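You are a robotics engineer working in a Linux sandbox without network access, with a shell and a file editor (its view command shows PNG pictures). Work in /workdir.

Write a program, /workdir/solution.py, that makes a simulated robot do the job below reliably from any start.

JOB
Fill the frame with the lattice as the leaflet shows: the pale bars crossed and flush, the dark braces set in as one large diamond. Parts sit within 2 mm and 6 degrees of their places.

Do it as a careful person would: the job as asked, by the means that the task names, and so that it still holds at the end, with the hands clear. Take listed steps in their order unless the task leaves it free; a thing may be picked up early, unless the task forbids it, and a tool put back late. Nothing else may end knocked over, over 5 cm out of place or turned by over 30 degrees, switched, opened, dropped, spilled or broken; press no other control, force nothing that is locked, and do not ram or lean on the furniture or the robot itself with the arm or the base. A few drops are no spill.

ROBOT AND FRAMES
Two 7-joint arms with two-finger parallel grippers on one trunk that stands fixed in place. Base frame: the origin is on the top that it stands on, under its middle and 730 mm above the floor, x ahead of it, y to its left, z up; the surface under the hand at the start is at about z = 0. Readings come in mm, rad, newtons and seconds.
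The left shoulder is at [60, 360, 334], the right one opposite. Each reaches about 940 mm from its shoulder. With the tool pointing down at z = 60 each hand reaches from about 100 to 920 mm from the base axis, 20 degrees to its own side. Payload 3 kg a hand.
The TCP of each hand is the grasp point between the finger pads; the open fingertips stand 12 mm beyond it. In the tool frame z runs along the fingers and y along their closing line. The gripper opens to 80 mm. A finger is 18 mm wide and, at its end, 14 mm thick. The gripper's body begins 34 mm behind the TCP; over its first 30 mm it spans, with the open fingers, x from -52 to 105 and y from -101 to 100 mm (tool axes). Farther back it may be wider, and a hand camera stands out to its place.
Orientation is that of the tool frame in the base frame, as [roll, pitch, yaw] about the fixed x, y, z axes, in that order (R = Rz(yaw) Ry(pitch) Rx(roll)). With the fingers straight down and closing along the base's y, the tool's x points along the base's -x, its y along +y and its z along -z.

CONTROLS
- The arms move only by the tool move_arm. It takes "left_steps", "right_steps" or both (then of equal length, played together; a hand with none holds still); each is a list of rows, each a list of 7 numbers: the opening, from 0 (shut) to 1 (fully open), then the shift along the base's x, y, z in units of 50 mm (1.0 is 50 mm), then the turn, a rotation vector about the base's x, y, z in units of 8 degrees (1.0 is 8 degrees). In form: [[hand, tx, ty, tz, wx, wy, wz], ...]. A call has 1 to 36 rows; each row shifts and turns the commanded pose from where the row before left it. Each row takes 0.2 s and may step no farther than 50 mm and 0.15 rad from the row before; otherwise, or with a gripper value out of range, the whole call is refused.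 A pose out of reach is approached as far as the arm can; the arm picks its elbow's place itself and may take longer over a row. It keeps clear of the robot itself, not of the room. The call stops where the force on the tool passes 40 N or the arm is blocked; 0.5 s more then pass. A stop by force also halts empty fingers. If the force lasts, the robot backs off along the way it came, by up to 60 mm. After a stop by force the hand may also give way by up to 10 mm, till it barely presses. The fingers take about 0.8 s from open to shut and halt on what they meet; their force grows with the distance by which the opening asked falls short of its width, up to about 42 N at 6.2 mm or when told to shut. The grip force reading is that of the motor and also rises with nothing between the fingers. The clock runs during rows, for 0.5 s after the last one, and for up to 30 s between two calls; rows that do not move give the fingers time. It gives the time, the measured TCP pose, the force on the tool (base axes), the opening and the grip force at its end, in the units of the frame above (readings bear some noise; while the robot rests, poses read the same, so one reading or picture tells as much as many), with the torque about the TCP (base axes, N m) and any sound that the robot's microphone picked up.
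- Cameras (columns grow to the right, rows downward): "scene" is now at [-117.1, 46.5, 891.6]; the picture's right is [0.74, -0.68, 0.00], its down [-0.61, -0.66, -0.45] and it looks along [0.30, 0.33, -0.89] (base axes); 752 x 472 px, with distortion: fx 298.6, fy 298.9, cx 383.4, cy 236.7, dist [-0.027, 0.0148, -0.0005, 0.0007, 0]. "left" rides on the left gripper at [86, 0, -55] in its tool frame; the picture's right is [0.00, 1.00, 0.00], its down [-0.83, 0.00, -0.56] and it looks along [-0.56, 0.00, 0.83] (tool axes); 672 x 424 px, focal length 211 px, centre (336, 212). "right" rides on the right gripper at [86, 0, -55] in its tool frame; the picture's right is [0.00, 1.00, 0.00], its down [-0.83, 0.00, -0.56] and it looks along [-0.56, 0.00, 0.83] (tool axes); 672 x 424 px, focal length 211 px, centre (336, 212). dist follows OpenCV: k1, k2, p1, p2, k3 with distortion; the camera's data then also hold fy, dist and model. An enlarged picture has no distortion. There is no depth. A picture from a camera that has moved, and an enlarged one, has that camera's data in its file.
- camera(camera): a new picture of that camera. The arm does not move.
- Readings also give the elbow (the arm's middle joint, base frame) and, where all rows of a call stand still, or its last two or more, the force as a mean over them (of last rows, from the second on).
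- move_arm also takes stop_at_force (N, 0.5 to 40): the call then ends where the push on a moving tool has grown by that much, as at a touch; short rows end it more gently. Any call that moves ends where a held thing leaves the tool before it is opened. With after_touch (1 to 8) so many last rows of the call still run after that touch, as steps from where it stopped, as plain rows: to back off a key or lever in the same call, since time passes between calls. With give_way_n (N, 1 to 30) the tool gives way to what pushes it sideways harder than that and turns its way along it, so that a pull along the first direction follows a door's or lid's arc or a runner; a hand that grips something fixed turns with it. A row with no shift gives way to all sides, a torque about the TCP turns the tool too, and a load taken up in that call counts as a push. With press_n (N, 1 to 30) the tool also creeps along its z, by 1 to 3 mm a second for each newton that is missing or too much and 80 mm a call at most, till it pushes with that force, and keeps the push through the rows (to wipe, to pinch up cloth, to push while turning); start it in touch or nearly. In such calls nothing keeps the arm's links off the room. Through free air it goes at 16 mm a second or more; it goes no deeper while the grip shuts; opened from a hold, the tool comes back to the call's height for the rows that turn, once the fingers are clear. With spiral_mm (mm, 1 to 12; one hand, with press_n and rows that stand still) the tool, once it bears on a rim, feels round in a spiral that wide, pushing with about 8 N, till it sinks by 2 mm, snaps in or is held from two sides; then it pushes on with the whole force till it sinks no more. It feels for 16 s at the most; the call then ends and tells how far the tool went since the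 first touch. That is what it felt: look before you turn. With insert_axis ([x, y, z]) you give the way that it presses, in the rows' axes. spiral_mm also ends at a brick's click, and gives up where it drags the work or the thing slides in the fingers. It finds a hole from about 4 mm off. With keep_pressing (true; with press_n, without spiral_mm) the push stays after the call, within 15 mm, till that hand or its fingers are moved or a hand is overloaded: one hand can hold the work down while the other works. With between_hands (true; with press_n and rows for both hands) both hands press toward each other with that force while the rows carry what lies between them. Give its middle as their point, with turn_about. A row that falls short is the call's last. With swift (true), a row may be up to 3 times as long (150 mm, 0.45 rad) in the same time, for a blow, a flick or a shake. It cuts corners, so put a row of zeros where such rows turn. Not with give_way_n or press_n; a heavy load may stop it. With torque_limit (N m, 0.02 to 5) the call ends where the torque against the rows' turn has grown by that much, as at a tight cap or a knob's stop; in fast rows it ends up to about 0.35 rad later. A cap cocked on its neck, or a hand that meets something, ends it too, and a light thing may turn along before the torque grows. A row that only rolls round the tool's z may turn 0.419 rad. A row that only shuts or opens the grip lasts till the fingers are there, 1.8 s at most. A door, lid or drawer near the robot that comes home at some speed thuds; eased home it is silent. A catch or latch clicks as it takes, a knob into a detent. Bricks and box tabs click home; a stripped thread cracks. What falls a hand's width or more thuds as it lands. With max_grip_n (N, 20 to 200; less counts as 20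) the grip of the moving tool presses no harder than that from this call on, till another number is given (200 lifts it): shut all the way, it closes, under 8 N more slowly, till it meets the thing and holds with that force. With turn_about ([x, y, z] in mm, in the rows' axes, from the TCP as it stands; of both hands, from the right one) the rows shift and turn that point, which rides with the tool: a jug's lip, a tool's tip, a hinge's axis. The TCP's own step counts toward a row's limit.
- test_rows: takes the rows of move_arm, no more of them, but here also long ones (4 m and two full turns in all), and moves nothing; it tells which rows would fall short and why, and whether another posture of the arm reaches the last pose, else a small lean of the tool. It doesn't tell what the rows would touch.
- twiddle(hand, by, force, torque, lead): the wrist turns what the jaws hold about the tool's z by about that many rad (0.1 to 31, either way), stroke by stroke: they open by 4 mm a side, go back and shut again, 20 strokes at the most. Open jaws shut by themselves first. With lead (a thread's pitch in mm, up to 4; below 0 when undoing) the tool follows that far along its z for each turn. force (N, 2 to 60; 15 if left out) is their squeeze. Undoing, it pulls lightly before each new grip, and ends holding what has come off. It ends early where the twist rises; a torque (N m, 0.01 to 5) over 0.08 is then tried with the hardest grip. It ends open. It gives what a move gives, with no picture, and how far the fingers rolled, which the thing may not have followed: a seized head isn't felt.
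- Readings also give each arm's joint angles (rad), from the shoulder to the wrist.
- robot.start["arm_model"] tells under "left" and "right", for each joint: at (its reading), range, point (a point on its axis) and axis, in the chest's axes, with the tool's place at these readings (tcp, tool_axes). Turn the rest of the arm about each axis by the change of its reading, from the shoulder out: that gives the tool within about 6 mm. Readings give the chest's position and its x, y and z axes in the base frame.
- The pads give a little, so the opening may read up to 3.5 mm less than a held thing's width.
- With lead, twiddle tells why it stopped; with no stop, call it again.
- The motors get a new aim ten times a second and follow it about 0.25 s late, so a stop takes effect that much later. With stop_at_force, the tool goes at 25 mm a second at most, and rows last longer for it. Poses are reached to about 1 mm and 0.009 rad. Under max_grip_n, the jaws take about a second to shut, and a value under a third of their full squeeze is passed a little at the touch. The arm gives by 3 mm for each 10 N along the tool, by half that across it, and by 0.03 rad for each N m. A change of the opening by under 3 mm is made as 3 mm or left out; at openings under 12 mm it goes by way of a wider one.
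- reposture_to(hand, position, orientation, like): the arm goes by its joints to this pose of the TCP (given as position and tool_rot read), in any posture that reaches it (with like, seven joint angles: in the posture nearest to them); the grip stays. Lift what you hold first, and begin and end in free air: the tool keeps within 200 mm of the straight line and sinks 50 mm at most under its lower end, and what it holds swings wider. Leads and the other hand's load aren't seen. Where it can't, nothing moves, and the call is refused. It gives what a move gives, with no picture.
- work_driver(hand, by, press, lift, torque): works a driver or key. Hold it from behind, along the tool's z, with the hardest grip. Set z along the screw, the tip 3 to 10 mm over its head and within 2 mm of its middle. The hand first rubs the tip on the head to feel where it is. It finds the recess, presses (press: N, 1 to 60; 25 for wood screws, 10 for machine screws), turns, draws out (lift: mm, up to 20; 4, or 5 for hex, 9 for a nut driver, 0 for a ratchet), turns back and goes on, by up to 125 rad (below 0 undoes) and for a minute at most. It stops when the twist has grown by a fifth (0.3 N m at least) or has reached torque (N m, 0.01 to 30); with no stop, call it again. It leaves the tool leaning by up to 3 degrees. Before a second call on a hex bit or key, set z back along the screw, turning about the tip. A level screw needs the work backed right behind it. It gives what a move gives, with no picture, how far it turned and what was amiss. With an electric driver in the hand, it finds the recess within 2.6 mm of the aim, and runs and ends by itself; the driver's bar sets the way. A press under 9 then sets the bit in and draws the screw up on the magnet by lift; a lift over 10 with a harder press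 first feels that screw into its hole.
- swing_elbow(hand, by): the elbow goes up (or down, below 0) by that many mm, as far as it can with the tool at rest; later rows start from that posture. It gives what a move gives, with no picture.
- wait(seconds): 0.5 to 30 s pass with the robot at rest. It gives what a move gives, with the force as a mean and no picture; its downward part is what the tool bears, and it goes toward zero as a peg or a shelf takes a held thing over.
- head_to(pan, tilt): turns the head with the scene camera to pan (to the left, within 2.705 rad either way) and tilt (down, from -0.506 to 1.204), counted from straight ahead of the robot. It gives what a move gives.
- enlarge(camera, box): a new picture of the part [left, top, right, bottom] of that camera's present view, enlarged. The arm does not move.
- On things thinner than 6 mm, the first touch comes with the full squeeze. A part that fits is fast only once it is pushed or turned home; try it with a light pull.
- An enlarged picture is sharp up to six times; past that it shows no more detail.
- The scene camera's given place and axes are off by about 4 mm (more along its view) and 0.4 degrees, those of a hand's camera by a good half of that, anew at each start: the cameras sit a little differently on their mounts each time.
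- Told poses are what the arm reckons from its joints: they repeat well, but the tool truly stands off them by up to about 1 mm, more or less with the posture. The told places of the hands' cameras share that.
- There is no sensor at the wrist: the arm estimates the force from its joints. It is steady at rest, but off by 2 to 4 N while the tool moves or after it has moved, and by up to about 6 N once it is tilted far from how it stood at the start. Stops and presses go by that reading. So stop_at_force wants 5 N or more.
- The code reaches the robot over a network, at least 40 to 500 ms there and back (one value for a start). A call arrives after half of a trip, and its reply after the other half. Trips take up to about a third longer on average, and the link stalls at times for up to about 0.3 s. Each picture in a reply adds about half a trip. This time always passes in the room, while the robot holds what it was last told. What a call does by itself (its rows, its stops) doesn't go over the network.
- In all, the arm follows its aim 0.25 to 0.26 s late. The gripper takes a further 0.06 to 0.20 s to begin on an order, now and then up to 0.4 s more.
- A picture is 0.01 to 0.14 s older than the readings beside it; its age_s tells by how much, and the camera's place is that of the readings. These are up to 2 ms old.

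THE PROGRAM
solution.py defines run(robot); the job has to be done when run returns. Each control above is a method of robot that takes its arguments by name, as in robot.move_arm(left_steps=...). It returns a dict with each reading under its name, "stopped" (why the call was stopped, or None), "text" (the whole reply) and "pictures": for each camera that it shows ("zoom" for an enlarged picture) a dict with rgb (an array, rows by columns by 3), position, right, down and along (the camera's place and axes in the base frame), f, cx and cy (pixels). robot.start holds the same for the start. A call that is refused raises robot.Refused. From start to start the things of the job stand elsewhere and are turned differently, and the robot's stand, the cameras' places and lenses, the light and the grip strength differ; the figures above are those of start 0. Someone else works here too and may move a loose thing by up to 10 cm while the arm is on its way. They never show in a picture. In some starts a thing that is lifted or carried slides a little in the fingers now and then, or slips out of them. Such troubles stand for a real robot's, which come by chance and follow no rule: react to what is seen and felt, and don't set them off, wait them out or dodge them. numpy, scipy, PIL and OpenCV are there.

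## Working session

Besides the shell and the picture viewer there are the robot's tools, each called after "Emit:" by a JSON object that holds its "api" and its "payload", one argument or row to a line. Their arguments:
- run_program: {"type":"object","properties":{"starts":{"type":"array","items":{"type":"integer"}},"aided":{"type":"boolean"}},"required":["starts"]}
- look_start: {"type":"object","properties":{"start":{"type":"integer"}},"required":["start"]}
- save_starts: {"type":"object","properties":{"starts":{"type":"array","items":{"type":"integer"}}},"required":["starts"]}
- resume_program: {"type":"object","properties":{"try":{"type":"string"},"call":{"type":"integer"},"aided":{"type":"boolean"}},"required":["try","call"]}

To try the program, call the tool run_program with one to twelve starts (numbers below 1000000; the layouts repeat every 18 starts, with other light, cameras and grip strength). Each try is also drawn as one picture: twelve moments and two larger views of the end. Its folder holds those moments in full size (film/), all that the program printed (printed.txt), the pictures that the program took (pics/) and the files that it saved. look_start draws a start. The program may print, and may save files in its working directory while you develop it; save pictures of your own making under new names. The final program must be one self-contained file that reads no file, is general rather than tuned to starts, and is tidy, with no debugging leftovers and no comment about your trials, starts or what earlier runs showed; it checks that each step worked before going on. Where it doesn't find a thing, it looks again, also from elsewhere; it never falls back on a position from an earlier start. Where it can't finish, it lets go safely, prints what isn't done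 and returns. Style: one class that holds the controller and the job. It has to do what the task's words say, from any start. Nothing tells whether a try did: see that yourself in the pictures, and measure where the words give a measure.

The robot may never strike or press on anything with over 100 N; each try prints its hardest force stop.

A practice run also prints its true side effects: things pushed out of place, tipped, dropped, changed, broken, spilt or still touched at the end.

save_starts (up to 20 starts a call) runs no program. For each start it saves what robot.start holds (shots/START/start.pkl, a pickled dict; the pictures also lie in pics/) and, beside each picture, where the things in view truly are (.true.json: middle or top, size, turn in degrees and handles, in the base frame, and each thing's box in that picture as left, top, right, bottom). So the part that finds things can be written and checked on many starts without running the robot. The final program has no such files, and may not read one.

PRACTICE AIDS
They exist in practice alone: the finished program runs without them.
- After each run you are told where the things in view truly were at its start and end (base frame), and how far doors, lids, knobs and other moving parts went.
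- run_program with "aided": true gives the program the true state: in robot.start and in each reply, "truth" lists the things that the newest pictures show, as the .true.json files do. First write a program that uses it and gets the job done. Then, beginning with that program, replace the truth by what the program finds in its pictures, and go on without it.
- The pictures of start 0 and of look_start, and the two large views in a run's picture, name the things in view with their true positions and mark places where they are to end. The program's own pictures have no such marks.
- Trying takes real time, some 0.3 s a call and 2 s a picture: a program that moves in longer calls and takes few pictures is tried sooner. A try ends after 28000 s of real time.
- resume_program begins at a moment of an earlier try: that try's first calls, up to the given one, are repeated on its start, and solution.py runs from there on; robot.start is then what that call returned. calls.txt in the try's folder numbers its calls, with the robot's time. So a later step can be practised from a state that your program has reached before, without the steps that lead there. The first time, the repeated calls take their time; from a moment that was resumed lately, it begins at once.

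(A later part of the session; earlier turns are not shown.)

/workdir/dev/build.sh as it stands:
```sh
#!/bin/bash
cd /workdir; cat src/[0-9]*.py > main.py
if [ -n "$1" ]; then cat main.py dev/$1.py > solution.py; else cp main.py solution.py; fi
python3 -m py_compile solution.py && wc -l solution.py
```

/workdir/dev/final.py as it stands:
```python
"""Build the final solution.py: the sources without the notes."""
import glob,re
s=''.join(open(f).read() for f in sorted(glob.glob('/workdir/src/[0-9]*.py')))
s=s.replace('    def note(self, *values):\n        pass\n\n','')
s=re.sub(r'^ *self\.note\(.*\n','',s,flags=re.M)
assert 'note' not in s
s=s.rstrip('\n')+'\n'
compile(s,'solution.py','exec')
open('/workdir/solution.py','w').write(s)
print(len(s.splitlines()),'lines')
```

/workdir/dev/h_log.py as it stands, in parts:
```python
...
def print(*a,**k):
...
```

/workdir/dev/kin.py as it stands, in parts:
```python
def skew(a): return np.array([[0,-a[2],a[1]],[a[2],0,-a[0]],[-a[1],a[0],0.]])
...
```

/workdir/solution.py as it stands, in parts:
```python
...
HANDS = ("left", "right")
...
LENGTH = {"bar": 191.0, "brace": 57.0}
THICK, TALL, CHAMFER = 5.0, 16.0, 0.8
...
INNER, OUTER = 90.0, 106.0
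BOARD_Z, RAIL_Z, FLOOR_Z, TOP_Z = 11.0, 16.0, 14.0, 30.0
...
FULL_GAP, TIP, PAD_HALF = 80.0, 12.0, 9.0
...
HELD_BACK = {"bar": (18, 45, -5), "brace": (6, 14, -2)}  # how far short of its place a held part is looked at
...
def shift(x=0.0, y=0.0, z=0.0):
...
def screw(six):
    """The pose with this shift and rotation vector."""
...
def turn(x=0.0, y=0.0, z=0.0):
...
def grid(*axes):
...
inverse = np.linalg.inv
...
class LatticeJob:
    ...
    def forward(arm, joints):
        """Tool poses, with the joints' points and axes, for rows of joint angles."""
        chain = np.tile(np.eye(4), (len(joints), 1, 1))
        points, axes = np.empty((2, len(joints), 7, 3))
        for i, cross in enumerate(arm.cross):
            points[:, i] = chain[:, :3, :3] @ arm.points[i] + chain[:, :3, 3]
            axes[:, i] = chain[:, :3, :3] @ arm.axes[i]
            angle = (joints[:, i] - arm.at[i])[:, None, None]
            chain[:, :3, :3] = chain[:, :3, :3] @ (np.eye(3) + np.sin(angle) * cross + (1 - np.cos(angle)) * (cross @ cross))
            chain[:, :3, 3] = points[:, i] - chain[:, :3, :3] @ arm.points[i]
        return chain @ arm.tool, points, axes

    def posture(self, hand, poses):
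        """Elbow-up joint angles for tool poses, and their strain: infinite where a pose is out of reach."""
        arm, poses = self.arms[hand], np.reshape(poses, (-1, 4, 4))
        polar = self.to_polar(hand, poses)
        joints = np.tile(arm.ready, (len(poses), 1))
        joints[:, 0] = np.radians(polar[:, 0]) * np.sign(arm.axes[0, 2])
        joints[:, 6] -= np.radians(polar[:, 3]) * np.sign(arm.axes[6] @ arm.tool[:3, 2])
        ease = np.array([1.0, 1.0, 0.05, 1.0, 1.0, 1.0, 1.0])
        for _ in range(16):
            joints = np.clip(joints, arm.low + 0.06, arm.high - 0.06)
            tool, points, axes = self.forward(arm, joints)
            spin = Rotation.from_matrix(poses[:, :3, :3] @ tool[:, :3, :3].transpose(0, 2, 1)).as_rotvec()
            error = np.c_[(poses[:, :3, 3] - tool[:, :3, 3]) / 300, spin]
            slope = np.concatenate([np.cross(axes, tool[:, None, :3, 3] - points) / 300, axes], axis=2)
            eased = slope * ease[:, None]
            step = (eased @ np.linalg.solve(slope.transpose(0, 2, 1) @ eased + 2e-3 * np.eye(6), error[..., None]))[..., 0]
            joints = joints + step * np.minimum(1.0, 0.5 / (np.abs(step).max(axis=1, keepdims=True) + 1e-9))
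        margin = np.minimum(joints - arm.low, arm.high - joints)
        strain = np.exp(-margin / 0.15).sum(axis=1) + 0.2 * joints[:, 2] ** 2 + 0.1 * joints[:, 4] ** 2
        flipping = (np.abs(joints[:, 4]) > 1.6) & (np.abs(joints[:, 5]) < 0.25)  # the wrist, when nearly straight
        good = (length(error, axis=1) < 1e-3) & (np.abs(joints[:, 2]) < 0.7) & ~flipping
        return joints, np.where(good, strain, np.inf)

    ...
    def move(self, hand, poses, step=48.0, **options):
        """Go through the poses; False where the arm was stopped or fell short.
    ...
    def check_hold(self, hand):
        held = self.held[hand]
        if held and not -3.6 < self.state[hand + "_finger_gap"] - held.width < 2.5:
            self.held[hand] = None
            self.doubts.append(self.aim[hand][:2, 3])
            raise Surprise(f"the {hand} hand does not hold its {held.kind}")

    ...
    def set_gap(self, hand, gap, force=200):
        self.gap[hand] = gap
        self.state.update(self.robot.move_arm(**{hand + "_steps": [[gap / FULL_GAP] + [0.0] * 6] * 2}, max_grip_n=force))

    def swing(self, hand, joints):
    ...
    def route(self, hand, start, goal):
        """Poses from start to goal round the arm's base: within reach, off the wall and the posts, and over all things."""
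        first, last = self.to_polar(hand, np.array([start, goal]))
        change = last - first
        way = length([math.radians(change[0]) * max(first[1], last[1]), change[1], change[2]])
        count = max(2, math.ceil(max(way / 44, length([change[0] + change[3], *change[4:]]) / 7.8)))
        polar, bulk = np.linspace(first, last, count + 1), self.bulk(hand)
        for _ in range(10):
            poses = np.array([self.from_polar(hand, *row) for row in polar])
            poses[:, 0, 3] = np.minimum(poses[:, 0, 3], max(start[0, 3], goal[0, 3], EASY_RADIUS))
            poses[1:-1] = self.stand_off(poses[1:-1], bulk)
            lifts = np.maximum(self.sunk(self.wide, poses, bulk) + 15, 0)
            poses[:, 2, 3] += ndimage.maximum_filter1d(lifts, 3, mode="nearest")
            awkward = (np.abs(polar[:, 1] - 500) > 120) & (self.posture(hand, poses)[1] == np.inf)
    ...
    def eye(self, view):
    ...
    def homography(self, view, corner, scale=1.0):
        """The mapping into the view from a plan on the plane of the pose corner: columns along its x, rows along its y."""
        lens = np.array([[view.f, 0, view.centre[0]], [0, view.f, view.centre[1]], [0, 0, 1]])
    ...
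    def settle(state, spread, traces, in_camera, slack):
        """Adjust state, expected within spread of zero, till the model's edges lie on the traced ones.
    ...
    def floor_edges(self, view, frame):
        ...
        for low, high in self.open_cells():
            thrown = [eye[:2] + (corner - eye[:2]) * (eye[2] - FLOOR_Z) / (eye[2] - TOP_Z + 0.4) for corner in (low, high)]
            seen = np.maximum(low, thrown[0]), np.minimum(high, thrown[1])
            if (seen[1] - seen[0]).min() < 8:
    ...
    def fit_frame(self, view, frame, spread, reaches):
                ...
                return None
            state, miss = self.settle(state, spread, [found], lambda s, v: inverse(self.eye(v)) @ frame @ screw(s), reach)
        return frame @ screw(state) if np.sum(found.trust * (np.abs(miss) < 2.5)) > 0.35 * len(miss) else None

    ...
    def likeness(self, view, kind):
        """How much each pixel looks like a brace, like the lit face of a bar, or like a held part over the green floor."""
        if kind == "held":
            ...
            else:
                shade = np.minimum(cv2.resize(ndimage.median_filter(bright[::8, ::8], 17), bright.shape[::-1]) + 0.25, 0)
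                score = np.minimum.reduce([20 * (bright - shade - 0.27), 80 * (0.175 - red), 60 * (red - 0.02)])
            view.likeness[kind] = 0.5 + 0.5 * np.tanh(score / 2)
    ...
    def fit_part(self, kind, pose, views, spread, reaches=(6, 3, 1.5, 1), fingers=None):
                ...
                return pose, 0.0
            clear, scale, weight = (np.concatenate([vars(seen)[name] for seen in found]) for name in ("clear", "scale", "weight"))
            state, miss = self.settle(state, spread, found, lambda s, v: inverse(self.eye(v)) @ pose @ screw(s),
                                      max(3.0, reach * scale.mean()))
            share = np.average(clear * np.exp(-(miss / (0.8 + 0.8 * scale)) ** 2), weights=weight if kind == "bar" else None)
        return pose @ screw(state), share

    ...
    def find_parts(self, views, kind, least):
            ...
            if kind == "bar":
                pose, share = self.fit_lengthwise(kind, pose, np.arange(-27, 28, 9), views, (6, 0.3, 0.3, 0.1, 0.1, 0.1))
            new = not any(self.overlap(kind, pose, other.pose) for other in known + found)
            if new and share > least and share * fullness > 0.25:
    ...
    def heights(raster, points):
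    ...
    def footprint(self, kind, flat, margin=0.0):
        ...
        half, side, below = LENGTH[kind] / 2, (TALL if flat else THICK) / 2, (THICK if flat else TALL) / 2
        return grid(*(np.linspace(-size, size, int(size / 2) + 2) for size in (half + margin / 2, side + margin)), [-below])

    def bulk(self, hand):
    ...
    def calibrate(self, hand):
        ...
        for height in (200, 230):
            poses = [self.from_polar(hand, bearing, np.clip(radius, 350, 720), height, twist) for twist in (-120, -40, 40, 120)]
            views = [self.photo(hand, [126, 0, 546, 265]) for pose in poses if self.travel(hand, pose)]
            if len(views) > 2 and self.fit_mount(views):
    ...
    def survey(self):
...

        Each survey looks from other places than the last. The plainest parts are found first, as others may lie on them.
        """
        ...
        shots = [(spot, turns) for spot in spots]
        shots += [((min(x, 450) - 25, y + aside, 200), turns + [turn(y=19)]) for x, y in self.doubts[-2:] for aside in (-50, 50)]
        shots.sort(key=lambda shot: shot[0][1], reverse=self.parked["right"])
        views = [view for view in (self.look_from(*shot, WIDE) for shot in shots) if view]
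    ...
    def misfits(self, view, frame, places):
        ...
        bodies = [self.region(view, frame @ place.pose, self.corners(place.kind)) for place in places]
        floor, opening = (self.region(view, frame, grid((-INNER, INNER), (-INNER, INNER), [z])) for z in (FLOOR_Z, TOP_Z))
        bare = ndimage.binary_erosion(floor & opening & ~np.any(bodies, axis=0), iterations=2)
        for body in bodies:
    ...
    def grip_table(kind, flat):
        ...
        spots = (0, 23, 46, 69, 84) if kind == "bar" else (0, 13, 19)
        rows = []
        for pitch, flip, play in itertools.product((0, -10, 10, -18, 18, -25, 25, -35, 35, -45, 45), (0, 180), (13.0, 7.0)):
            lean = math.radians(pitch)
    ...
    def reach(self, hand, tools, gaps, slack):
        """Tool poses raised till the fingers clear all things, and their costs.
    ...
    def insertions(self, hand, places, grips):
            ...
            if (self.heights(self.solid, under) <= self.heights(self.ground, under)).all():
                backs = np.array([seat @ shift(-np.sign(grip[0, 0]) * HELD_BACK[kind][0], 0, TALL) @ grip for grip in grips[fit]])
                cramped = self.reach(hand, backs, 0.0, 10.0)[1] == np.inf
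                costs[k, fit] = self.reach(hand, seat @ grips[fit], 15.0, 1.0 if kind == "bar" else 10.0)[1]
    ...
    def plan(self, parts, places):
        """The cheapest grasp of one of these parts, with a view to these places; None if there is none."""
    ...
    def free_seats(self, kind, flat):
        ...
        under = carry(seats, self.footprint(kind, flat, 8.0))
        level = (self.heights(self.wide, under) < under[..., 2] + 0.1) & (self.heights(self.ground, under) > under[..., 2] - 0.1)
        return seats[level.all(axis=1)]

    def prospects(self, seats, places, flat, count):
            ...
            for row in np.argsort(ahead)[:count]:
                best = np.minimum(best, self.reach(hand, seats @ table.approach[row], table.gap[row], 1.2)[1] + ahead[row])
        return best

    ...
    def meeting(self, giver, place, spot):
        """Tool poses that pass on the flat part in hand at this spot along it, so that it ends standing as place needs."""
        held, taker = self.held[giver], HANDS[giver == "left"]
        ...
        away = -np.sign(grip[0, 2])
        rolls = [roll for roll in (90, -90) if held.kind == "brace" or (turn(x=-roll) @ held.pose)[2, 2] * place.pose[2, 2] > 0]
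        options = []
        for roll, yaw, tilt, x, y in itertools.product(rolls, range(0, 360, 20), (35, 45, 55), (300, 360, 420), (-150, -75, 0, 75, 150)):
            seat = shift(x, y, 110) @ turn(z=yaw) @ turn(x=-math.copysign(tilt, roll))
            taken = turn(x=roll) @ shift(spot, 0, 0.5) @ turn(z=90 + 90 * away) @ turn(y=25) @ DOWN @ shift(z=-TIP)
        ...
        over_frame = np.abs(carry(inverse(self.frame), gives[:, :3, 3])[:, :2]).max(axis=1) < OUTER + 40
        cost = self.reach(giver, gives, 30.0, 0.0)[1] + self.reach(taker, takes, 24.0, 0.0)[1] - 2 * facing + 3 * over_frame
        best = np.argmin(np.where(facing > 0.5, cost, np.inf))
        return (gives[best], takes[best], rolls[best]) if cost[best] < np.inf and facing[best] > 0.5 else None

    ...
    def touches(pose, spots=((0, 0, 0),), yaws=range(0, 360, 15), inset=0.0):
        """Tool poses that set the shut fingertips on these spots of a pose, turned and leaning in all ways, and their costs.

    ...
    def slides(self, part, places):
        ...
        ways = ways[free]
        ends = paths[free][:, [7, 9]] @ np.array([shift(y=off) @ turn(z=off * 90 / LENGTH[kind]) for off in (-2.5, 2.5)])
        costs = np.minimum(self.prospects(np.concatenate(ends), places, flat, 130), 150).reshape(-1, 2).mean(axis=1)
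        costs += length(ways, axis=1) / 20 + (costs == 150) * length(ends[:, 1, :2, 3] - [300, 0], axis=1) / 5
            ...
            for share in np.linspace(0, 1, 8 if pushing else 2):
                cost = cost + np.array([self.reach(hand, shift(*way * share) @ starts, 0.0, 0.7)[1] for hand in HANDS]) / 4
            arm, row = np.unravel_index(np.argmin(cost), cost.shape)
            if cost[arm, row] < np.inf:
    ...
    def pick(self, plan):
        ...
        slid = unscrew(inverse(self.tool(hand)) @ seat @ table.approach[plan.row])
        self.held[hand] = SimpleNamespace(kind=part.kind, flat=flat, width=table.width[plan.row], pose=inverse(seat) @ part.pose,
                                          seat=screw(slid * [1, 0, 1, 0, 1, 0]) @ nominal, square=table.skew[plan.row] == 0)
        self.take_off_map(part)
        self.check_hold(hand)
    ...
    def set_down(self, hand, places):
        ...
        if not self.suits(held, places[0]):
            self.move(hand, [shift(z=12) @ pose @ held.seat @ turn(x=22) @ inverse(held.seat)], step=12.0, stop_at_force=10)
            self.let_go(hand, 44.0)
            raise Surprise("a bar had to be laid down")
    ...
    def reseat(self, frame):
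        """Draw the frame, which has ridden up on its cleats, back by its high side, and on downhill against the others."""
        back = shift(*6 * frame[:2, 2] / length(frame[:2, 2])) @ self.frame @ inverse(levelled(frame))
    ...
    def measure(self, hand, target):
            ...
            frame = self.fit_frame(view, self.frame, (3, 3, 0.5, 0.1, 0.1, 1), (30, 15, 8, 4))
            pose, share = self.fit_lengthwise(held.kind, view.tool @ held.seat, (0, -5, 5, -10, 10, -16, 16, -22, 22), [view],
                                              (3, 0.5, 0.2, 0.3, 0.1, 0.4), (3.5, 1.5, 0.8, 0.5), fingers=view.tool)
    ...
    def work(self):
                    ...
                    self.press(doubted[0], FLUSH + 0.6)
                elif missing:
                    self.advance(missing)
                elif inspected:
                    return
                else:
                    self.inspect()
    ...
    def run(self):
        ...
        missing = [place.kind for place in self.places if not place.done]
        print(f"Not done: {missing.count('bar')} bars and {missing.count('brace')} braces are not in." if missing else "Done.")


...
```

```bash
cd /workdir; cp solution.py /tmp/before.py; cat > /tmp/w.py <<'E'
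import glob
files=sorted(glob.glob('/workdir/src/[0-9]*.py'))
def sub(a,b):
    hit=[f for f in files if a in open(f).read()]
    assert len(hit)==1,(a,hit)
    s=open(hit[0]).read(); assert s.count(a)==1,a
    open(hit[0],'w').write(s.replace(a,b))
sub('''            chain[:, :3, :3] = chain[:, :3, :3] @ (np.eye(3) + np.sin(angle) * cross + (1 - np.cos(angle)) * (cross @ cross))
''','''            spin = np.eye(3) + np.sin(angle) * cross + (1 - np.cos(angle)) * (cross @ cross)
            chain[:, :3, :3] = chain[:, :3, :3] @ spin
''')
sub('''            step = (eased @ np.linalg.solve(slope.transpose(0, 2, 1) @ eased + 2e-3 * np.eye(6), error[..., None]))[..., 0]
''','''            damped = slope.transpose(0, 2, 1) @ eased + 2e-3 * np.eye(6)
            step = (eased @ np.linalg.solve(damped, error[..., None]))[..., 0]
''')
sub('''        self.state.update(self.robot.move_arm(**{hand + "_steps": [[gap / FULL_GAP] + [0.0] * 6] * 2}, max_grip_n=force))
''','''        rows = [[gap / FULL_GAP] + [0.0] * 6] * 2
        self.state.update(self.robot.move_arm(**{hand + "_steps": rows}, max_grip_n=force))
''')
sub("Poses from start to goal round the arm's base: within reach, off the wall and the posts, and over all things.","Poses from start to goal round the arm's base: within reach, off wall and posts, and over all things.")
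sub("The mapping into the view from a plan on the plane of the pose corner: columns along its x, rows along its y.","The mapping into the view from a plan on the plane of the pose corner, with its columns along x.")
sub('''(eye[2] - TOP_Z + 0.4) for corner in (low, high)]''','''(eye[2] - TOP_Z + 0.4)
                      for corner in (low, high)]''')
sub('''            state, miss = self.settle(state, spread, [found], lambda s, v: inverse(self.eye(v)) @ frame @ screw(s), reach)''','''            state, miss = self.settle(state, spread, [found],
                                      lambda s, v: inverse(self.eye(v)) @ frame @ screw(s), reach)''')
sub("How much each pixel looks like a brace, like the lit face of a bar, or like a held part over the green floor.","How much each pixel looks like a brace, the lit face of a bar, or a held part over the green floor.")
sub('''                shade = np.minimum(cv2.resize(ndimage.median_filter(bright[::8, ::8], 17), bright.shape[::-1]) + 0.25, 0)
''','''                around = cv2.resize(ndimage.median_filter(bright[::8, ::8], 17), bright.shape[::-1])
                shade = np.minimum(around + 0.25, 0)
''')
sub('''for seen in found]) for name in ("clear", "scale", "weight"))''','''for seen in found])
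                                    for name in ("clear", "scale", "weight"))''')
sub('''(0.8 + 0.8 * scale)) ** 2), weights=weight''','''(0.8 + 0.8 * scale)) ** 2),
                               weights=weight''')
sub('''np.arange(-27, 28, 9), views, (6, 0.3, 0.3, 0.1, 0.1, 0.1))''','''np.arange(-27, 28, 9), views,
                                                  (6, 0.3, 0.3, 0.1, 0.1, 0.1))''')
sub('''        return grid(*(np.linspace(-size, size, int(size / 2) + 2) for size in (half + margin / 2, side + margin)), [-below])
''','''        xs, ys = (np.linspace(-size, size, int(size / 2) + 2) for size in (half + margin / 2, side + margin))
        return grid(xs, ys, [-below])
''')
sub('''height, twist) for twist in (-120, -40, 40, 120)]''','''height, twist)
                     for twist in (-120, -40, 40, 120)]''')
sub("Each survey looks from other places than the last. The plainest parts are found first, as others may lie on them.","Each survey looks from other places than the last. Plain parts are found first, as others may lie on them.")
sub('''turns + [turn(y=19)]) for x, y in self.doubts[-2:]''','''turns + [turn(y=19)])
                  for x, y in self.doubts[-2:]''')
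sub('''(-INNER, INNER), [z])) for z in (FLOOR_Z, TOP_Z))''','''(-INNER, INNER), [z]))
                          for z in (FLOOR_Z, TOP_Z))''')
sub('''        rows = []
        for pitch, flip, play in itertools.product((0, -10, 10, -18, 18, -25, 25, -35, 35, -45, 45), (0, 180), (13.0, 7.0)):''','''        pitches, rows = (0, -10, 10, -18, 18, -25, 25, -35, 35, -45, 45), []
        for pitch, flip, play in itertools.product(pitches, (0, 180), (13.0, 7.0)):''')
sub('''0, TALL) @ grip for grip in grips[fit]])''','''0, TALL) @ grip
                                  for grip in grips[fit]])''')
sub('''        level = (self.heights(self.wide, under) < under[..., 2] + 0.1) & (self.heights(self.ground, under) > under[..., 2] - 0.1)
''','''        level = self.heights(self.wide, under) < under[..., 2] + 0.1
        level &= self.heights(self.ground, under) > under[..., 2] - 0.1
''')
sub('''                best = np.minimum(best, self.reach(hand, seats @ table.approach[row], table.gap[row], 1.2)[1] + ahead[row])
''','''                cost = self.reach(hand, seats @ table.approach[row], table.gap[row], 1.2)[1]
                best = np.minimum(best, cost + ahead[row])
''')
sub("Tool poses that pass on the flat part in hand at this spot along it, so that it ends standing as place needs.","Tool poses that pass on the flat part in hand at this spot along it, so that it stands as place needs.")
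sub('''for roll in (90, -90) if held.kind''','''for roll in (90, -90)
                 if held.kind''')
sub('''(35, 45, 55), (300, 360, 420), (-150''','''(35, 45, 55),
                                                       (300, 360, 420), (-150''')
sub('''        cost = self.reach(giver, gives, 30.0, 0.0)[1] + self.reach(taker, takes, 24.0, 0.0)[1] - 2 * facing + 3 * over_frame
''','''        cost = self.reach(giver, gives, 30.0, 0.0)[1] + self.reach(taker, takes, 24.0, 0.0)[1]
        cost += 3 * over_frame - 2 * facing
''')
sub("Tool poses that set the shut fingertips on these spots of a pose, turned and leaning in all ways, and their costs.","Tool poses that set the shut fingertips on these spots of a pose, at all turns and leans, and their costs.")
sub('''        ends = paths[free][:, [7, 9]] @ np.array([shift(y=off) @ turn(z=off * 90 / LENGTH[kind]) for off in (-2.5, 2.5)])
''','''        strays = np.array([shift(y=off) @ turn(z=off * 90 / LENGTH[kind]) for off in (-2.5, 2.5)])
        ends = paths[free][:, [7, 9]] @ strays
''')
sub('''                cost = cost + np.array([self.reach(hand, shift(*way * share) @ starts, 0.0, 0.7)[1] for hand in HANDS]) / 4
''','''                tools = shift(*way * share) @ starts
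                cost = cost + np.array([self.reach(hand, tools, 0.0, 0.7)[1] for hand in HANDS]) / 4
''')
sub('''flat=flat, width=table.width[plan.row], pose=inverse(seat) @ part.pose,
                                          seat=screw(slid * [1, 0, 1, 0, 1, 0]) @ nominal, square=table.skew[plan.row] == 0)''','''flat=flat, width=table.width[plan.row],
                                          pose=inverse(seat) @ part.pose, square=table.skew[plan.row] == 0,
                                          seat=screw(slid * [1, 0, 1, 0, 1, 0]) @ nominal)''')
sub('''            self.move(hand, [shift(z=12) @ pose @ held.seat @ turn(x=22) @ inverse(held.seat)], step=12.0, stop_at_force=10)
''','''            tipped = shift(z=12) @ pose @ held.seat @ turn(x=22) @ inverse(held.seat)
            self.move(hand, [tipped], step=12.0, stop_at_force=10)
''')
sub("Draw the frame, which has ridden up on its cleats, back by its high side, and on downhill against the others.","Draw a frame that has ridden up on its cleats back by its high side, and on downhill against the others.")
sub('''        held = self.held[hand]
        for back in HELD_BACK[held.kind]:''','''        held, slides = self.held[hand], (0, -5, 5, -10, 10, -16, 16, -22, 22)
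        for back in HELD_BACK[held.kind]:''')
sub('''held.seat, (0, -5, 5, -10, 10, -16, 16, -22, 22), [view],''','''held.seat, slides, [view],''')
sub('''        print(f"Not done: {missing.count('bar')} bars and {missing.count('brace')} braces are not in." if missing else "Done.")
''','''        if missing:
            print(f"Not done: {missing.count('bar')} bars and {missing.count('brace')} braces are not in.")
        else:
            print("Done.")
''')
E
python3 /tmp/w.py && dev/build.sh && python3 dev/final.py; awk 'length>120 {print FILENAME":"FNR": "length": "$0}' solution.py; diff /tmp/before.py solution.py | grep -c '^>' ; python3 - <<'E'
import ast,re
s=open('/workdir/solution.py').read(); t=ast.parse(s)
# unused names
for f in ast.walk(t):
    if isinstance(f,ast.FunctionDef):
        st={n.id for n in ast.walk(f) if isinstance(n,ast.Name) and isinstance(n.ctx,ast.Store)}|{a.arg for a in f.args.args}
        ld={n.id for n in ast.walk(f) if isinstance(n,ast.Name) and isinstance(n.ctx,ast.Load)}
        u=st-ld-{'_','self'}
        if u: print(f.name,u)
        if len(re.findall(r'\b'+f.name+r'\b',s))<2: print('unused fn',f.name)
for n in t.body:
    if isinstance(n,ast.Assign):
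        for x in ast.walk(n.targets[0]):
            if isinstance(x,ast.Name) and len(re.findall(r'\b'+x.id+r'\b',s))<2: print('unused const',x.id)
for a in set(re.findall(r'self\.(\w+)',s)):
    if len(re.findall(r'\b'+a+r'\b',s))<2: print('attr',a)
E
grep -n -i -E "start [0-9]|trial|debug|earlier run|open\(|pickle|truth" solution.py
```

```text
1712 solution.py
1697 lines
62
unused fn __init__
find_parts {'mask'}
459:        def misses(trial):
460:            local = [carry(in_camera(trial, t.view), t.points) for t in traces]
```

Emit:
{"api": "run_program", "payload": {
  "starts": [252,253,254,255,256,257,258,259,260,261,262,265],
  "aided": false
}}

```text
start 252: the program ran to its end; ended at 1178 s after 607 calls; force stops 0; side effects: none; picture: runs/058_start252/film.png
truly, at the start (base frame, mm): notched bar middle [202.0, 612.0, 19.0], turned 46.0 degrees; notched bar middle [292.0, 670.0, 19.0], turned -90.0 degrees; notched bar middle [334.0, 670.0, 19.0], turned -90.0 degrees; notched bar middle [376.0, 670.0, 19.0], turned -90.0 degrees; notched bar middle [418.0, 670.0, 19.0], turned -90.0 degrees; notched bar middle [460.0, 670.0, 19.0], turned -90.0 degrees; pointed brace middle [224.0, 170.0, 19.0], turned 175.0 degrees; pointed brace middle [402.0, 239.0, 19.0], turned 13.0 degrees; pointed brace middle [501.0, 425.0, 19.0], turned 13.0 degrees; pointed brace middle [492.0, 340.0, 19.0], turned 9.0 degrees; pointed brace middle [219.0, 247.0, 19.0], turned 0.0 degrees; pointed brace middle [527.0, 139.0, 8.0], turned -57.0 degrees; pointed brace middle [336.0, 23.0, 19.0], turned 171.0 degrees; pointed brace middle [482.0, 167.0, 19.0], turned -180.0 degrees; lattice frame middle [343.0, 400.0, 20.0], turned -90.0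 degrees; lattice panel parts board middle [355.0, 400.0, 8.0], turned -90.0 degrees
truly, at the end (base frame, mm): notched bar middle [298.0, 399.0, 22.0], turned 90.0 degrees; notched bar middle [390.0, 399.0, 22.0], turned -90.0 degrees; notched bar middle [344.0, 399.0, 22.0], turned -90.0 degrees; notched bar middle [344.0, 353.0, 22.0], turned 180.0 degrees; notched bar middle [344.0, 400.0, 22.0], turned -180.0 degrees; notched bar middle [344.0, 446.0, 22.0], turned -180.0 degrees; pointed brace middle [367.0, 330.0, 22.0], turned -135.0 degrees; pointed brace middle [321.0, 469.0, 22.0], turned 45.0 degrees; pointed brace middle [367.0, 469.0, 22.0], turned -45.0 degrees; pointed brace middle [413.0, 423.0, 22.0], turned -45.0 degrees; pointed brace middle [321.0, 330.0, 22.0], turned -45.0 degrees; pointed brace middle [275.0, 376.0, 22.0], turned 134.0 degrees; pointed brace middle [274.0, 423.0, 22.0], turned 45.0 degrees; pointed brace middle [413.0, 377.0, 22.0], turned -135.0 degrees
Looking again: a bar has slid in the fingers, or the top of the frame is not there.
Done.

start 253: the program ran to its end; ended at 1182 s after 621 calls; force stops 1, the hardest at 40 N; side effects: none; picture: runs/058_start253/film.png
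truly, at the start (base frame, mm): notched bar middle [242.0, 620.0, 19.0], turned -90.0 degrees; notched bar middle [284.0, 620.0, 19.0], turned -90.0 degrees; notched bar middle [326.0, 620.0, 19.0], turned -90.0 degrees; notched bar middle [368.0, 620.0, 19.0], turned -90.0 degrees; notched bar middle [410.0, 620.0, 19.0], turned -90.0 degrees; pointed brace middle [299.0, -24.0, 19.0], turned 10.0 degrees; pointed brace middle [333.0, 175.0, 19.0], turned 23.0 degrees; pointed brace middle [472.0, 366.0, 3.0], turned -84.0 degrees; pointed brace middle [473.0, 253.0, 8.0], turned -79.0 degrees; pointed brace middle [283.0, 88.0, 19.0], turned 81.0 degrees; pointed brace middle [403.0, 85.0, 19.0], turned 172.0 degrees; pointed brace middle [433.0, 24.0, 19.0], turned -121.0 degrees; pointed brace middle [175.0, 197.0, 19.0], turned 13.0 degrees; lattice panel leaflet middle [604.0, 342.0, 133.0], turned -90.0 degrees; lattice frame middle [293.0, 350.0, 20.0], turned -90.0 degrees; lattice panel parts board middle [305.0, 350.0, 8.0], turned -90.0 degrees
truly, at the end (base frame, mm): notched bar middle [247.0, 350.0, 22.0], turned 90.0 degrees; notched bar middle [293.0, 350.0, 22.0], turned 90.0 degrees; notched bar middle [340.0, 350.0, 22.0], turned -90.0 degrees; notched bar middle [294.0, 304.0, 22.0], turned -180.0 degrees; notched bar middle [293.0, 350.0, 22.0], turned -180.0 degrees; notched bar middle [293.0, 396.0, 22.0], turned -180.0 degrees; pointed brace middle [224.0, 373.0, 22.0], turned 45.0 degrees; pointed brace middle [363.0, 327.0, 22.0], turned 46.0 degrees; pointed brace middle [225.0, 327.0, 22.0], turned -45.0 degrees; pointed brace middle [317.0, 281.0, 22.0], turned -135.0 degrees; pointed brace middle [316.0, 419.0, 22.0], turned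 135.0 degrees; pointed brace middle [363.0, 373.0, 22.0], turned 135.0 degrees; pointed brace middle [270.0, 419.0, 22.0], turned 45.0 degrees; pointed brace middle [271.0, 281.0, 22.0], turned -44.0 degrees
Done.

start 254: the program ran to its end; ended at 1434 s after 729 calls; force stops 0; side effects: none; picture: runs/058_start254/film.png
truly, at the start (base frame, mm): notched bar middle [301.0, 127.0, 19.0], turned -179.0 degrees; notched bar middle [178.0, 344.0, 3.0], turned -83.0 degrees; notched bar middle [250.0, 179.0, 19.0], turned -174.0 degrees; notched bar middle [376.0, 270.0, 19.0], turned -90.0 degrees; notched bar middle [418.0, 270.0, 19.0], turned -90.0 degrees; notched bar middle [460.0, 270.0, 19.0], turned -90.0 degrees; pointed brace middle [405.0, -252.0, 19.0], turned 161.0 degrees; pointed brace middle [346.0, -151.0, 19.0], turned 178.0 degrees; pointed brace middle [429.0, -145.0, 19.0], turned -151.0 degrees; pointed brace middle [491.0, -116.0, 19.0], turned -64.0 degrees; pointed brace middle [228.0, -368.0, 19.0], turned -167.0 degrees; pointed brace middle [394.0, -373.0, 19.0], turned -23.0 degrees; pointed brace middle [227.0, -216.0, 19.0], turned 119.0 degrees; pointed brace middle [487.0, -385.0, 19.0], turned 14.0 degrees; lattice panel leaflet middle [633.0, -19.0, 133.0], turned -92.0 degrees; lattice frame middle [343.0, 0.0, 20.0], turned -90.0 degrees
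truly, at the end (base frame, mm): notched bar middle [296.0, 0.0, 22.0], turned 90.0 degrees; notched bar middle [389.0, 0.0, 22.0], turned -90.0 degrees; notched bar middle [343.0, 0.0, 22.0], turned -90.0 degrees; notched bar middle [343.0, -46.0, 22.0], turned 0.0 degrees; notched bar middle [343.0, 0.0, 22.0], turned 0.0 degrees; notched bar middle [343.0, 46.0, 22.0], turned 180.0 degrees; pointed brace middle [412.0, 23.0, 22.0], turned -45.0 degrees; pointed brace middle [366.0, 69.0, 22.0], turned -45.0 degrees; pointed brace middle [320.0, 70.0, 22.0], turned -136.0 degrees; pointed brace middle [411.0, -23.0, 22.0], turned -135.0 degrees; pointed brace middle [319.0, -70.0, 22.0], turned -45.0 degrees; pointed brace middle [365.0, -69.0, 22.0], turned 44.0 degrees; pointed brace middle [273.0, -23.0, 22.0], turned 135.0 degrees; pointed brace middle [273.0, 23.0, 22.0], turned 45.0 degrees
Looking again: no bar is within reach.
Looking again: the right hand does not hold its bar.
Done.

start 255: the program ran to its end; ended at 1224 s after 606 calls; force stops 1, the hardest at 40 N; side effects: none; picture: runs/058_start255/film.png
truly, at the start (base frame, mm): notched bar middle [218.0, 301.0, 19.0], turned 92.0 degrees; notched bar middle [292.0, 270.0, 19.0], turned -90.0 degrees; notched bar middle [211.0, 147.0, 19.0], turned -3.0 degrees; notched bar middle [376.0, 270.0, 19.0], turned -90.0 degrees; notched bar middle [418.0, 270.0, 19.0], turned -90.0 degrees; notched bar middle [460.0, 270.0, 19.0], turned -90.0 degrees; pointed brace middle [468.0, -234.0, 19.0], turned 110.0 degrees; pointed brace middle [402.0, -147.0, 19.0], turned 177.0 degrees; pointed brace middle [499.0, 40.0, 19.0], turned -109.0 degrees; pointed brace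 middle [503.0, -100.0, 19.0], turned -47.0 degrees; pointed brace middle [262.0, -359.0, 19.0], turned -127.0 degrees; pointed brace middle [325.0, -355.0, 19.0], turned 105.0 degrees; pointed brace middle [230.0, -269.0, 19.0], turned 179.0 degrees; pointed brace middle [186.0, -321.0, 9.0], turned 50.0 degrees; lattice panel leaflet middle [640.0, 0.0, 133.0], turned -90.0 degrees; lattice frame middle [343.0, 0.0, 20.0], turned -90.0 degrees
truly, at the end (base frame, mm): notched bar middle [389.0, 0.0, 22.0], turned 90.0 degrees; notched bar middle [296.0, 0.0, 22.0], turned -90.0 degrees; notched bar middle [343.0, 0.0, 22.0], turned 90.0 degrees; notched bar middle [343.0, -46.0, 22.0], turned 0.0 degrees; notched bar middle [343.0, 0.0, 22.0], turned 0.0 degrees; notched bar middle [343.0, 47.0, 22.0], turned 180.0 degrees; pointed brace middle [274.0, 24.0, 22.0], turned 45.0 degrees; pointed brace middle [320.0, 70.0, 22.0], turned -135.0 degrees; pointed brace middle [320.0, -69.0, 22.0], turned 135.0 degrees; pointed brace middle [365.0, -69.0, 22.0], turned -135.0 degrees; pointed brace middle [412.0, 23.0, 22.0], turned -45.0 degrees; pointed brace middle [273.0, -23.0, 22.0], turned 135.0 degrees; pointed brace middle [366.0, 70.0, 22.0], turned -45.0 degrees; pointed brace middle [411.0, -23.0, 22.0], turned 46.0 degrees
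Done.

start 256: the program ran to its end; ended at 934 s after 550 calls; force stops 1, the hardest at 40 N; side effects: none; picture: runs/058_start256/film.png
truly, at the start (base frame, mm): notched bar middle [188.0, 99.0, 17.0], turned 138.0 degrees; notched bar middle [292.0, 170.0, 19.0], turned -90.0 degrees; notched bar middle [334.0, 170.0, 19.0], turned -90.0 degrees; notched bar middle [376.0, 170.0, 19.0], turned -90.0 degrees; notched bar middle [418.0, 170.0, 19.0], turned -90.0 degrees; notched bar middle [460.0, 170.0, 19.0], turned -90.0 degrees; pointed brace middle [191.0, -49.0, 8.0], turned -86.0 degrees; pointed brace middle [493.0, -301.0, 19.0], turned -67.0 degrees; pointed brace middle [334.0, -265.0, 19.0], turned 112.0 degrees; pointed brace middle [425.0, -248.0, 19.0], turned -88.0 degrees; pointed brace middle [464.0, -481.0, 19.0], turned 24.0 degrees; pointed brace middle [201.0, -361.0, 19.0], turned 137.0 degrees; pointed brace middle [499.0, -433.0, 19.0], turned -166.0 degrees; pointed brace middle [299.0, -348.0, 19.0], turned 117.0 degrees; lattice panel leaflet middle [644.0, -103.0, 133.0], turned -92.0 degrees; lattice frame middle [343.0, -100.0, 20.0], turned -90.0 degrees
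truly, at the end (base frame, mm): notched bar middle [389.0, -100.0, 22.0], turned 90.0 degrees; notched bar middle [343.0, -100.0, 22.0], turned -90.0 degrees; notched bar middle [297.0, -100.0, 22.0], turned -90.0 degrees; notched bar middle [343.0, -146.0, 22.0], turned 0.0 degrees; notched bar middle [343.0, -100.0, 22.0], turned 0.0 degrees; notched bar middle [343.0, -54.0, 22.0], turned 0.0 degrees; pointed brace middle [274.0, -123.0, 22.0], turned -45.0 degrees; pointed brace middle [412.0, -123.0, 22.0], turned 45.0 degrees; pointed brace middle [274.0, -77.0, 22.0], turned 45.0 degrees; pointed brace middle [320.0, -31.0, 22.0], turned -135.0 degrees; pointed brace middle [413.0, -78.0, 22.0], turned 135.0 degrees; pointed brace middle [366.0, -170.0, 22.0], turned -136.0 degrees; pointed brace middle [367.0, -31.0, 22.0], turned -45.0 degrees; pointed brace middle [319.0, -169.0, 22.0], turned 135.0 degrees
Done.

start 257: the program ran to its end; ended at 1155 s after 655 calls; force stops 0; side effects: none; picture: runs/058_start257/film.png
truly, at the start (base frame, mm): notched bar middle [228.0, 246.0, 19.0], turned -75.0 degrees; notched bar middle [292.0, 170.0, 19.0], turned -90.0 degrees; notched bar middle [334.0, 170.0, 19.0], turned -90.0 degrees; notched bar middle [376.0, 170.0, 19.0], turned -90.0 degrees; notched bar middle [418.0, 170.0, 19.0], turned -90.0 degrees; notched bar middle [460.0, 170.0, 19.0], turned -90.0 degrees; pointed brace middle [530.0, -476.0, 3.0], turned -111.0 degrees; pointed brace middle [349.0, -246.0, 19.0], turned -23.0 degrees; pointed brace middle [505.0, -30.0, 19.0], turned 82.0 degrees; pointed brace middle [518.0, -193.0, 8.0], turned -83.0 degrees; pointed brace middle [219.0, -327.0, 19.0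], turned 127.0 degrees; pointed brace middle [285.0, -472.0, 19.0], turned -104.0 degrees; pointed brace middle [349.0, -368.0, 19.0], turned 144.0 degrees; lattice panel leaflet middle [641.0, -22.0, 133.0], turned -90.0 degrees; split spindle middle [316.0, -685.0, 82.0], turned 10.0 degrees; lattice frame middle [343.0, -100.0, 20.0], turned -90.0 degrees
truly, at the end (base frame, mm): 
Done.

start 258: the program ran to its end; ended at 902 s after 521 calls; force stops 0; side effects: none; picture: runs/058_start258/film.png
truly, at the start (base frame, mm): notched bar middle [212.0, 192.0, 19.0], turned 114.0 degrees; notched bar middle [292.0, 170.0, 19.0], turned -90.0 degrees; notched bar middle [506.0, 212.0, 19.0], turned -100.0 degrees; notched bar middle [376.0, 170.0, 19.0], turned -90.0 degrees; notched bar middle [418.0, 170.0, 19.0], turned -90.0 degrees; notched bar middle [460.0, 170.0, 19.0], turned -90.0 degrees; pointed brace middle [275.0, -233.0, 19.0], turned 169.0 degrees; pointed brace middle [403.0, -254.0, 19.0], turned -172.0 degrees; pointed brace middle [497.0, -190.0, 19.0], turned -26.0 degrees; pointed brace middle [470.0, -314.0, 19.0], turned 59.0 degrees; pointed brace middle [190.0, -220.0, 8.0], turned 103.0 degrees; pointed brace middle [203.0, -313.0, 19.0], turned 59.0 degrees; pointed brace middle [261.0, -285.0, 19.0], turned -176.0 degrees; pointed brace middle [363.0, -501.0, 16.0], turned 81.0 degrees; lattice panel leaflet middle [644.0, -172.0, 133.0], turned -91.0 degrees; lattice frame middle [343.0, -100.0, 20.0], turned -90.0 degrees
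truly, at the end (base frame, mm): notched bar middle [390.0, -99.0, 22.0], turned 90.0 degrees; notched bar middle [343.0, -100.0, 22.0], turned -90.0 degrees; notched bar middle [297.0, -100.0, 22.0], turned -90.0 degrees; notched bar middle [343.0, -146.0, 22.0], turned 0.0 degrees; notched bar middle [343.0, -100.0, 22.0], turned 0.0 degrees; notched bar middle [343.0, -54.0, 22.0], turned 0.0 degrees; pointed brace middle [274.0, -123.0, 22.0], turned 135.0 degrees; pointed brace middle [320.0, -31.0, 22.0], turned -135.0 degrees; pointed brace middle [413.0, -76.0, 22.0], turned 136.0 degrees; pointed brace middle [366.0, -30.0, 22.0], turned 135.0 degrees; pointed brace middle [413.0, -122.0, 22.0], turned 46.0 degrees; pointed brace middle [366.0, -169.0, 22.0], turned 45.0 degrees; pointed brace middle [320.0, -169.0, 22.0], turned -45.0 degrees; pointed brace middle [274.0, -77.0, 22.0], turned -135.0 degrees
Done.

start 259: the program ran to its end; ended at 1063 s after 585 calls; force stops 0; side effects: none; picture: runs/058_start259/film.png
truly, at the start (base frame, mm): notched bar middle [292.0, 470.0, 19.0], turned -90.0 degrees; notched bar middle [376.0, 470.0, 19.0], turned -90.0 degrees; notched bar middle [418.0, 470.0, 19.0], turned -90.0 degrees; notched bar middle [460.0, 470.0, 19.0], turned -90.0 degrees; pointed brace middle [238.0, -122.0, 19.0], turned -79.0 degrees; pointed brace middle [326.0, 61.0, 19.0], turned -21.0 degrees; pointed brace middle [498.0, 96.0, 19.0], turned -90.0 degrees; pointed brace middle [465.0, 50.0, 19.0], turned -73.0 degrees; pointed brace middle [197.0, -11.0, 8.0], turned 90.0 degrees; pointed brace middle [193.0, 89.0, 16.0], turned -1.0 degrees; pointed brace middle [323.0, -201.0, 16.0],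 turned -92.0 degrees; pointed brace middle [237.0, -209.0, 9.0], turned -121.0 degrees; lattice panel leaflet middle [636.0, 185.0, 133.0], turned -87.0 degrees; lattice frame middle [343.0, 200.0, 20.0], turned -90.0 degrees; lattice panel parts board middle [355.0, 200.0, 8.0], turned -90.0 degrees
truly, at the end (base frame, mm): notched bar middle [343.0, 200.0, 22.0], turned -90.0 degrees; notched bar middle [390.0, 200.0, 22.0], turned -90.0 degrees; notched bar middle [297.0, 200.0, 22.0], turned 90.0 degrees; notched bar middle [343.0, 246.0, 22.0], turned -180.0 degrees; notched bar middle [343.0, 200.0, 22.0], turned -180.0 degrees; notched bar middle [344.0, 154.0, 22.0], turned -180.0 degrees; pointed brace middle [320.0, 269.0, 22.0], turned 45.0 degrees; pointed brace middle [413.0, 223.0, 22.0], turned -45.0 degrees; pointed brace middle [367.0, 130.0, 22.0], turned -135.0 degrees; pointed brace middle [366.0, 269.0, 22.0], turned -45.0 degrees; pointed brace middle [321.0, 130.0, 22.0], turned 135.0 degrees; pointed brace middle [274.0, 223.0, 22.0], turned -135.0 degrees; pointed brace middle [413.0, 177.0, 22.0], turned -135.0 degrees; pointed brace middle [274.0, 176.0, 22.0], turned 135.0 degrees
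Done.

start 260: the program ran to its end; ended at 1027 s after 592 calls; force stops 0; side effects: none; picture: runs/058_start260/film.png
truly, at the start (base frame, mm): notched bar middle [196.0, 231.0, 18.0], turned -127.0 degrees; notched bar middle [292.0, 270.0, 19.0], turned -90.0 degrees; notched bar middle [334.0, 270.0, 19.0], turned -90.0 degrees; notched bar middle [376.0, 270.0, 19.0], turned -90.0 degrees; notched bar middle [418.0, 270.0, 19.0], turned -90.0 degrees; notched bar middle [460.0, 270.0, 19.0], turned -90.0 degrees; pointed brace middle [281.0, -276.0, 19.0], turned 176.0 degrees; pointed brace middle [376.0, -166.0, 19.0], turned 167.0 degrees; pointed brace middle [486.0, -181.0, 19.0], turned -40.0 degrees; pointed brace middle [524.0, -89.0, 3.0], turned 98.0 degrees; pointed brace middle [250.0, -150.0, 19.0], turned 162.0 degrees; pointed brace middle [321.0, -387.0, 19.0], turned -73.0 degrees; pointed brace middle [209.0, -261.0, 19.0], turned 104.0 degrees; pointed brace middle [358.0, -371.0, 19.0], turned 101.0 degrees; lattice panel leaflet middle [651.0, 10.0, 133.0], turned -90.0 degrees; split spindle middle [316.0, -585.0, 82.0], turned 10.0 degrees
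truly, at the end (base frame, mm): 
Done.

start 261: the program ran to its end; ended at 1152 s after 609 calls; force stops 1, the hardest at 40 N; side effects: none; picture: runs/058_start261/film.png
truly, at the start (base frame, mm): notched bar middle [250.0, 520.0, 19.0], turned -90.0 degrees; notched bar middle [334.0, 520.0, 19.0], turned -90.0 degrees; notched bar middle [376.0, 520.0, 19.0], turned -90.0 degrees; notched bar middle [418.0, 520.0, 19.0], turned -90.0 degrees; notched bar middle [460.0, 520.0, 19.0], turned -90.0 degrees; pointed brace middle [237.0, 64.0, 19.0], turned -70.0 degrees; pointed brace middle [490.0, 229.0, 19.0], turned 96.0 degrees; pointed brace middle [381.0, 45.0, 19.0], turned -90.0 degrees; pointed brace middle [518.0, 29.0, 8.0], turned 79.0 degrees; pointed brace middle [390.0, -138.0, 19.0], turned 77.0 degrees; pointed brace middle [479.0, -125.0, 19.0], turned 168.0 degrees; pointed brace middle [337.0, -39.0, 19.0], turned -14.0 degrees; pointed brace middle [339.0, -88.0, 19.0], turned -9.0 degrees; lattice panel leaflet middle [628.0, 320.0, 133.0], turned -91.0 degrees; lattice frame middle [343.0, 250.0, 20.0], turned -90.0 degrees; lattice panel parts board middle [355.0, 250.0, 8.0], turned -90.0 degrees
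truly, at the end (base frame, mm): notched bar middle [344.0, 250.0, 22.0], turned -90.0 degrees; notched bar middle [297.0, 250.0, 22.0], turned 90.0 degrees; notched bar middle [390.0, 250.0, 22.0], turned -90.0 degrees; notched bar middle [343.0, 250.0, 22.0], turned -180.0 degrees; notched bar middle [344.0, 204.0, 22.0], turned -180.0 degrees; notched bar middle [343.0, 296.0, 22.0], turned -180.0 degrees; pointed brace middle [366.0, 320.0, 22.0], turned -45.0 degrees; pointed brace middle [275.0, 227.0, 22.0], turned 135.0 degrees; pointed brace middle [413.0, 274.0, 22.0], turned -44.0 degrees; pointed brace middle [367.0, 181.0, 22.0], turned 46.0 degrees; pointed brace middle [320.0, 320.0, 22.0], turned 46.0 degrees; pointed brace middle [321.0, 181.0, 22.0], turned -45.0 degrees; pointed brace middle [274.0, 273.0, 22.0], turned -135.0 degrees; pointed brace middle [413.0, 227.0, 22.0], turned 46.0 degrees
Done.

start 262: the program ran to its end; ended at 1412 s after 718 calls; force stops 1, the hardest at 40 N; side effects: none; picture: runs/058_start262/film.png
truly, at the start (base frame, mm): notched bar middle [214.0, 357.0, 19.0], turned 81.0 degrees; notched bar middle [292.0, 370.0, 19.0], turned -90.0 degrees; notched bar middle [334.0, 370.0, 19.0], turned -90.0 degrees; notched bar middle [376.0, 370.0, 19.0], turned -90.0 degrees; notched bar middle [418.0, 370.0, 19.0], turned -90.0 degrees; notched bar middle [460.0, 370.0, 19.0], turned -90.0 degrees; pointed brace middle [278.0, -309.0, 3.0], turned -21.0 degrees; pointed brace middle [323.0, -105.0, 19.0], turned -90.0 degrees; pointed brace middle [476.0, 60.0, 19.0], turned 114.0 degrees; pointed brace middle [436.0, -35.0, 19.0], turned -158.0 degrees; pointed brace middle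 [346.0, -161.0, 19.0], turned -93.0 degrees; pointed brace middle [179.0, -36.0, 3.0], turned -82.0 degrees; pointed brace middle [203.0, -263.0, 19.0], turned 89.0 degrees; pointed brace middle [488.0, -131.0, 19.0], turned 93.0 degrees; lattice panel leaflet middle [630.0, 95.0, 133.0], turned -89.0 degrees; lattice frame middle [343.0, 100.0, 20.0], turned -90.0 degrees
truly, at the end (base frame, mm): notched bar middle [390.0, 101.0, 22.0], turned 90.0 degrees; notched bar middle [298.0, 101.0, 22.0], turned -90.0 degrees; notched bar middle [344.0, 101.0, 22.0], turned -90.0 degrees; notched bar middle [344.0, 147.0, 22.0], turned -180.0 degrees; notched bar middle [344.0, 101.0, 22.0], turned -180.0 degrees; notched bar middle [344.0, 54.0, 22.0], turned -180.0 degrees; pointed brace middle [413.0, 77.0, 22.0], turned -135.0 degrees; pointed brace middle [413.0, 124.0, 22.0], turned -44.0 degrees; pointed brace middle [321.0, 31.0, 22.0], turned -45.0 degrees; pointed brace middle [274.0, 124.0, 22.0], turned -135.0 degrees; pointed brace middle [367.0, 170.0, 22.0], turned -45.0 degrees; pointed brace middle [367.0, 31.0, 22.0], turned -136.0 degrees; pointed brace middle [321.0, 170.0, 22.0], turned 46.0 degrees; pointed brace middle [275.0, 77.0, 22.0], turned -45.0 degrees
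Looking again: the left hand does not hold its bar.
Done.

start 265: the program ran to its end; ended at 1302 s after 695 calls; force stops 0; side effects: none; picture: runs/058_start265/film.png
truly, at the start (base frame, mm): notched bar middle [284.0, 620.0, 19.0], turned -90.0 degrees; notched bar middle [326.0, 620.0, 19.0], turned -90.0 degrees; notched bar middle [368.0, 620.0, 19.0], turned -90.0 degrees; notched bar middle [410.0, 620.0, 19.0], turned -90.0 degrees; pointed brace middle [429.0, 67.0, 19.0], turned -45.0 degrees; pointed brace middle [482.0, 367.0, 3.0], turned -107.0 degrees; pointed brace middle [445.0, 176.0, 19.0], turned 23.0 degrees; pointed brace middle [308.0, 212.0, 19.0], turned 164.0 degrees; pointed brace middle [151.0, 12.0, 19.0], turned -146.0 degrees; pointed brace middle [185.0, 116.0, 19.0], turned 176.0 degrees; pointed brace middle [166.0, 79.0, 19.0], turned 148.0 degrees; pointed brace middle [288.0, 80.0, 19.0], turned 143.0 degrees; lattice panel leaflet middle [593.0, 377.0, 133.0], turned -89.0 degrees; lattice frame middle [293.0, 350.0, 20.0], turned -90.0 degrees; lattice panel parts board middle [305.0, 350.0, 8.0], turned -90.0 degrees
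truly, at the end (base frame, mm): notched bar middle [247.0, 350.0, 22.0], turned -90.0 degrees; notched bar middle [293.0, 350.0, 22.0], turned 90.0 degrees; notched bar middle [340.0, 350.0, 22.0], turned -90.0 degrees; notched bar middle [293.0, 303.0, 22.0], turned -180.0 degrees; notched bar middle [293.0, 350.0, 22.0], turned -180.0 degrees; notched bar middle [293.0, 396.0, 22.0], turned -180.0 degrees; pointed brace middle [316.0, 281.0, 22.0], turned -136.0 degrees; pointed brace middle [224.0, 327.0, 22.0], turned 135.0 degrees; pointed brace middle [363.0, 327.0, 22.0], turned 45.0 degrees; pointed brace middle [316.0, 419.0, 22.0], turned 135.0 degrees; pointed brace middle [224.0, 373.0, 22.0], turned -134.0 degrees; pointed brace middle [270.0, 280.0, 22.0], turned 135.0 degrees; pointed brace middle [270.0, 420.0, 22.0], turned -135.0 degrees; pointed brace middle [363.0, 373.0, 22.0], turned 135.0 degrees
Done.
```

```bash
cd /workdir; cmp solution.py runs/058_start265/solution.py && echo same; ls runs/058_start257 runs/058_start257/film; ls runs/058_start257/pics | tail -6; ls runs/058_start260/pics | tail -6
python3 - <<'E'
import glob
from PIL import Image
ims=[]
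for s in (257,260):
    p=sorted(glob.glob(f'/workdir/runs/058_start{s}/pics/*.png'))[-2:]
    print(p)
    ims+=[Image.open(x).convert('RGB') for x in p]
W,H=700,443
im=Image.new('RGB',(2*W,2*H))
for k,i in enumerate(ims): im.paste(i.resize((W,H),Image.LANCZOS),((k%2)*W,(k//2)*H))
im.save('/tmp/a.png')
E
```

```text
same
runs/058_start257:
calls.txt
film
film.png
pics
printed.txt
solution.py

runs/058_start257/film:
00_0s.png
01_40s.png
02_82s.png
03_140s.png
04_197s.png
05_275s.png
06_386s.png
07_532s.png
08_728s.png
09_852s.png
10_996s.png
11_1155s.png
688_zoom.json
688_zoom.png
705_zoom.json
705_zoom.png
708_zoom.json
708_zoom.png
622_zoom.json
622_zoom.png
640_zoom.json
640_zoom.png
643_zoom.json
643_zoom.png
['/workdir/runs/058_start257/pics/705_zoom.png', '/workdir/runs/058_start257/pics/708_zoom.png']
['/workdir/runs/058_start260/pics/640_zoom.png', '/workdir/runs/058_start260/pics/643_zoom.png']
```

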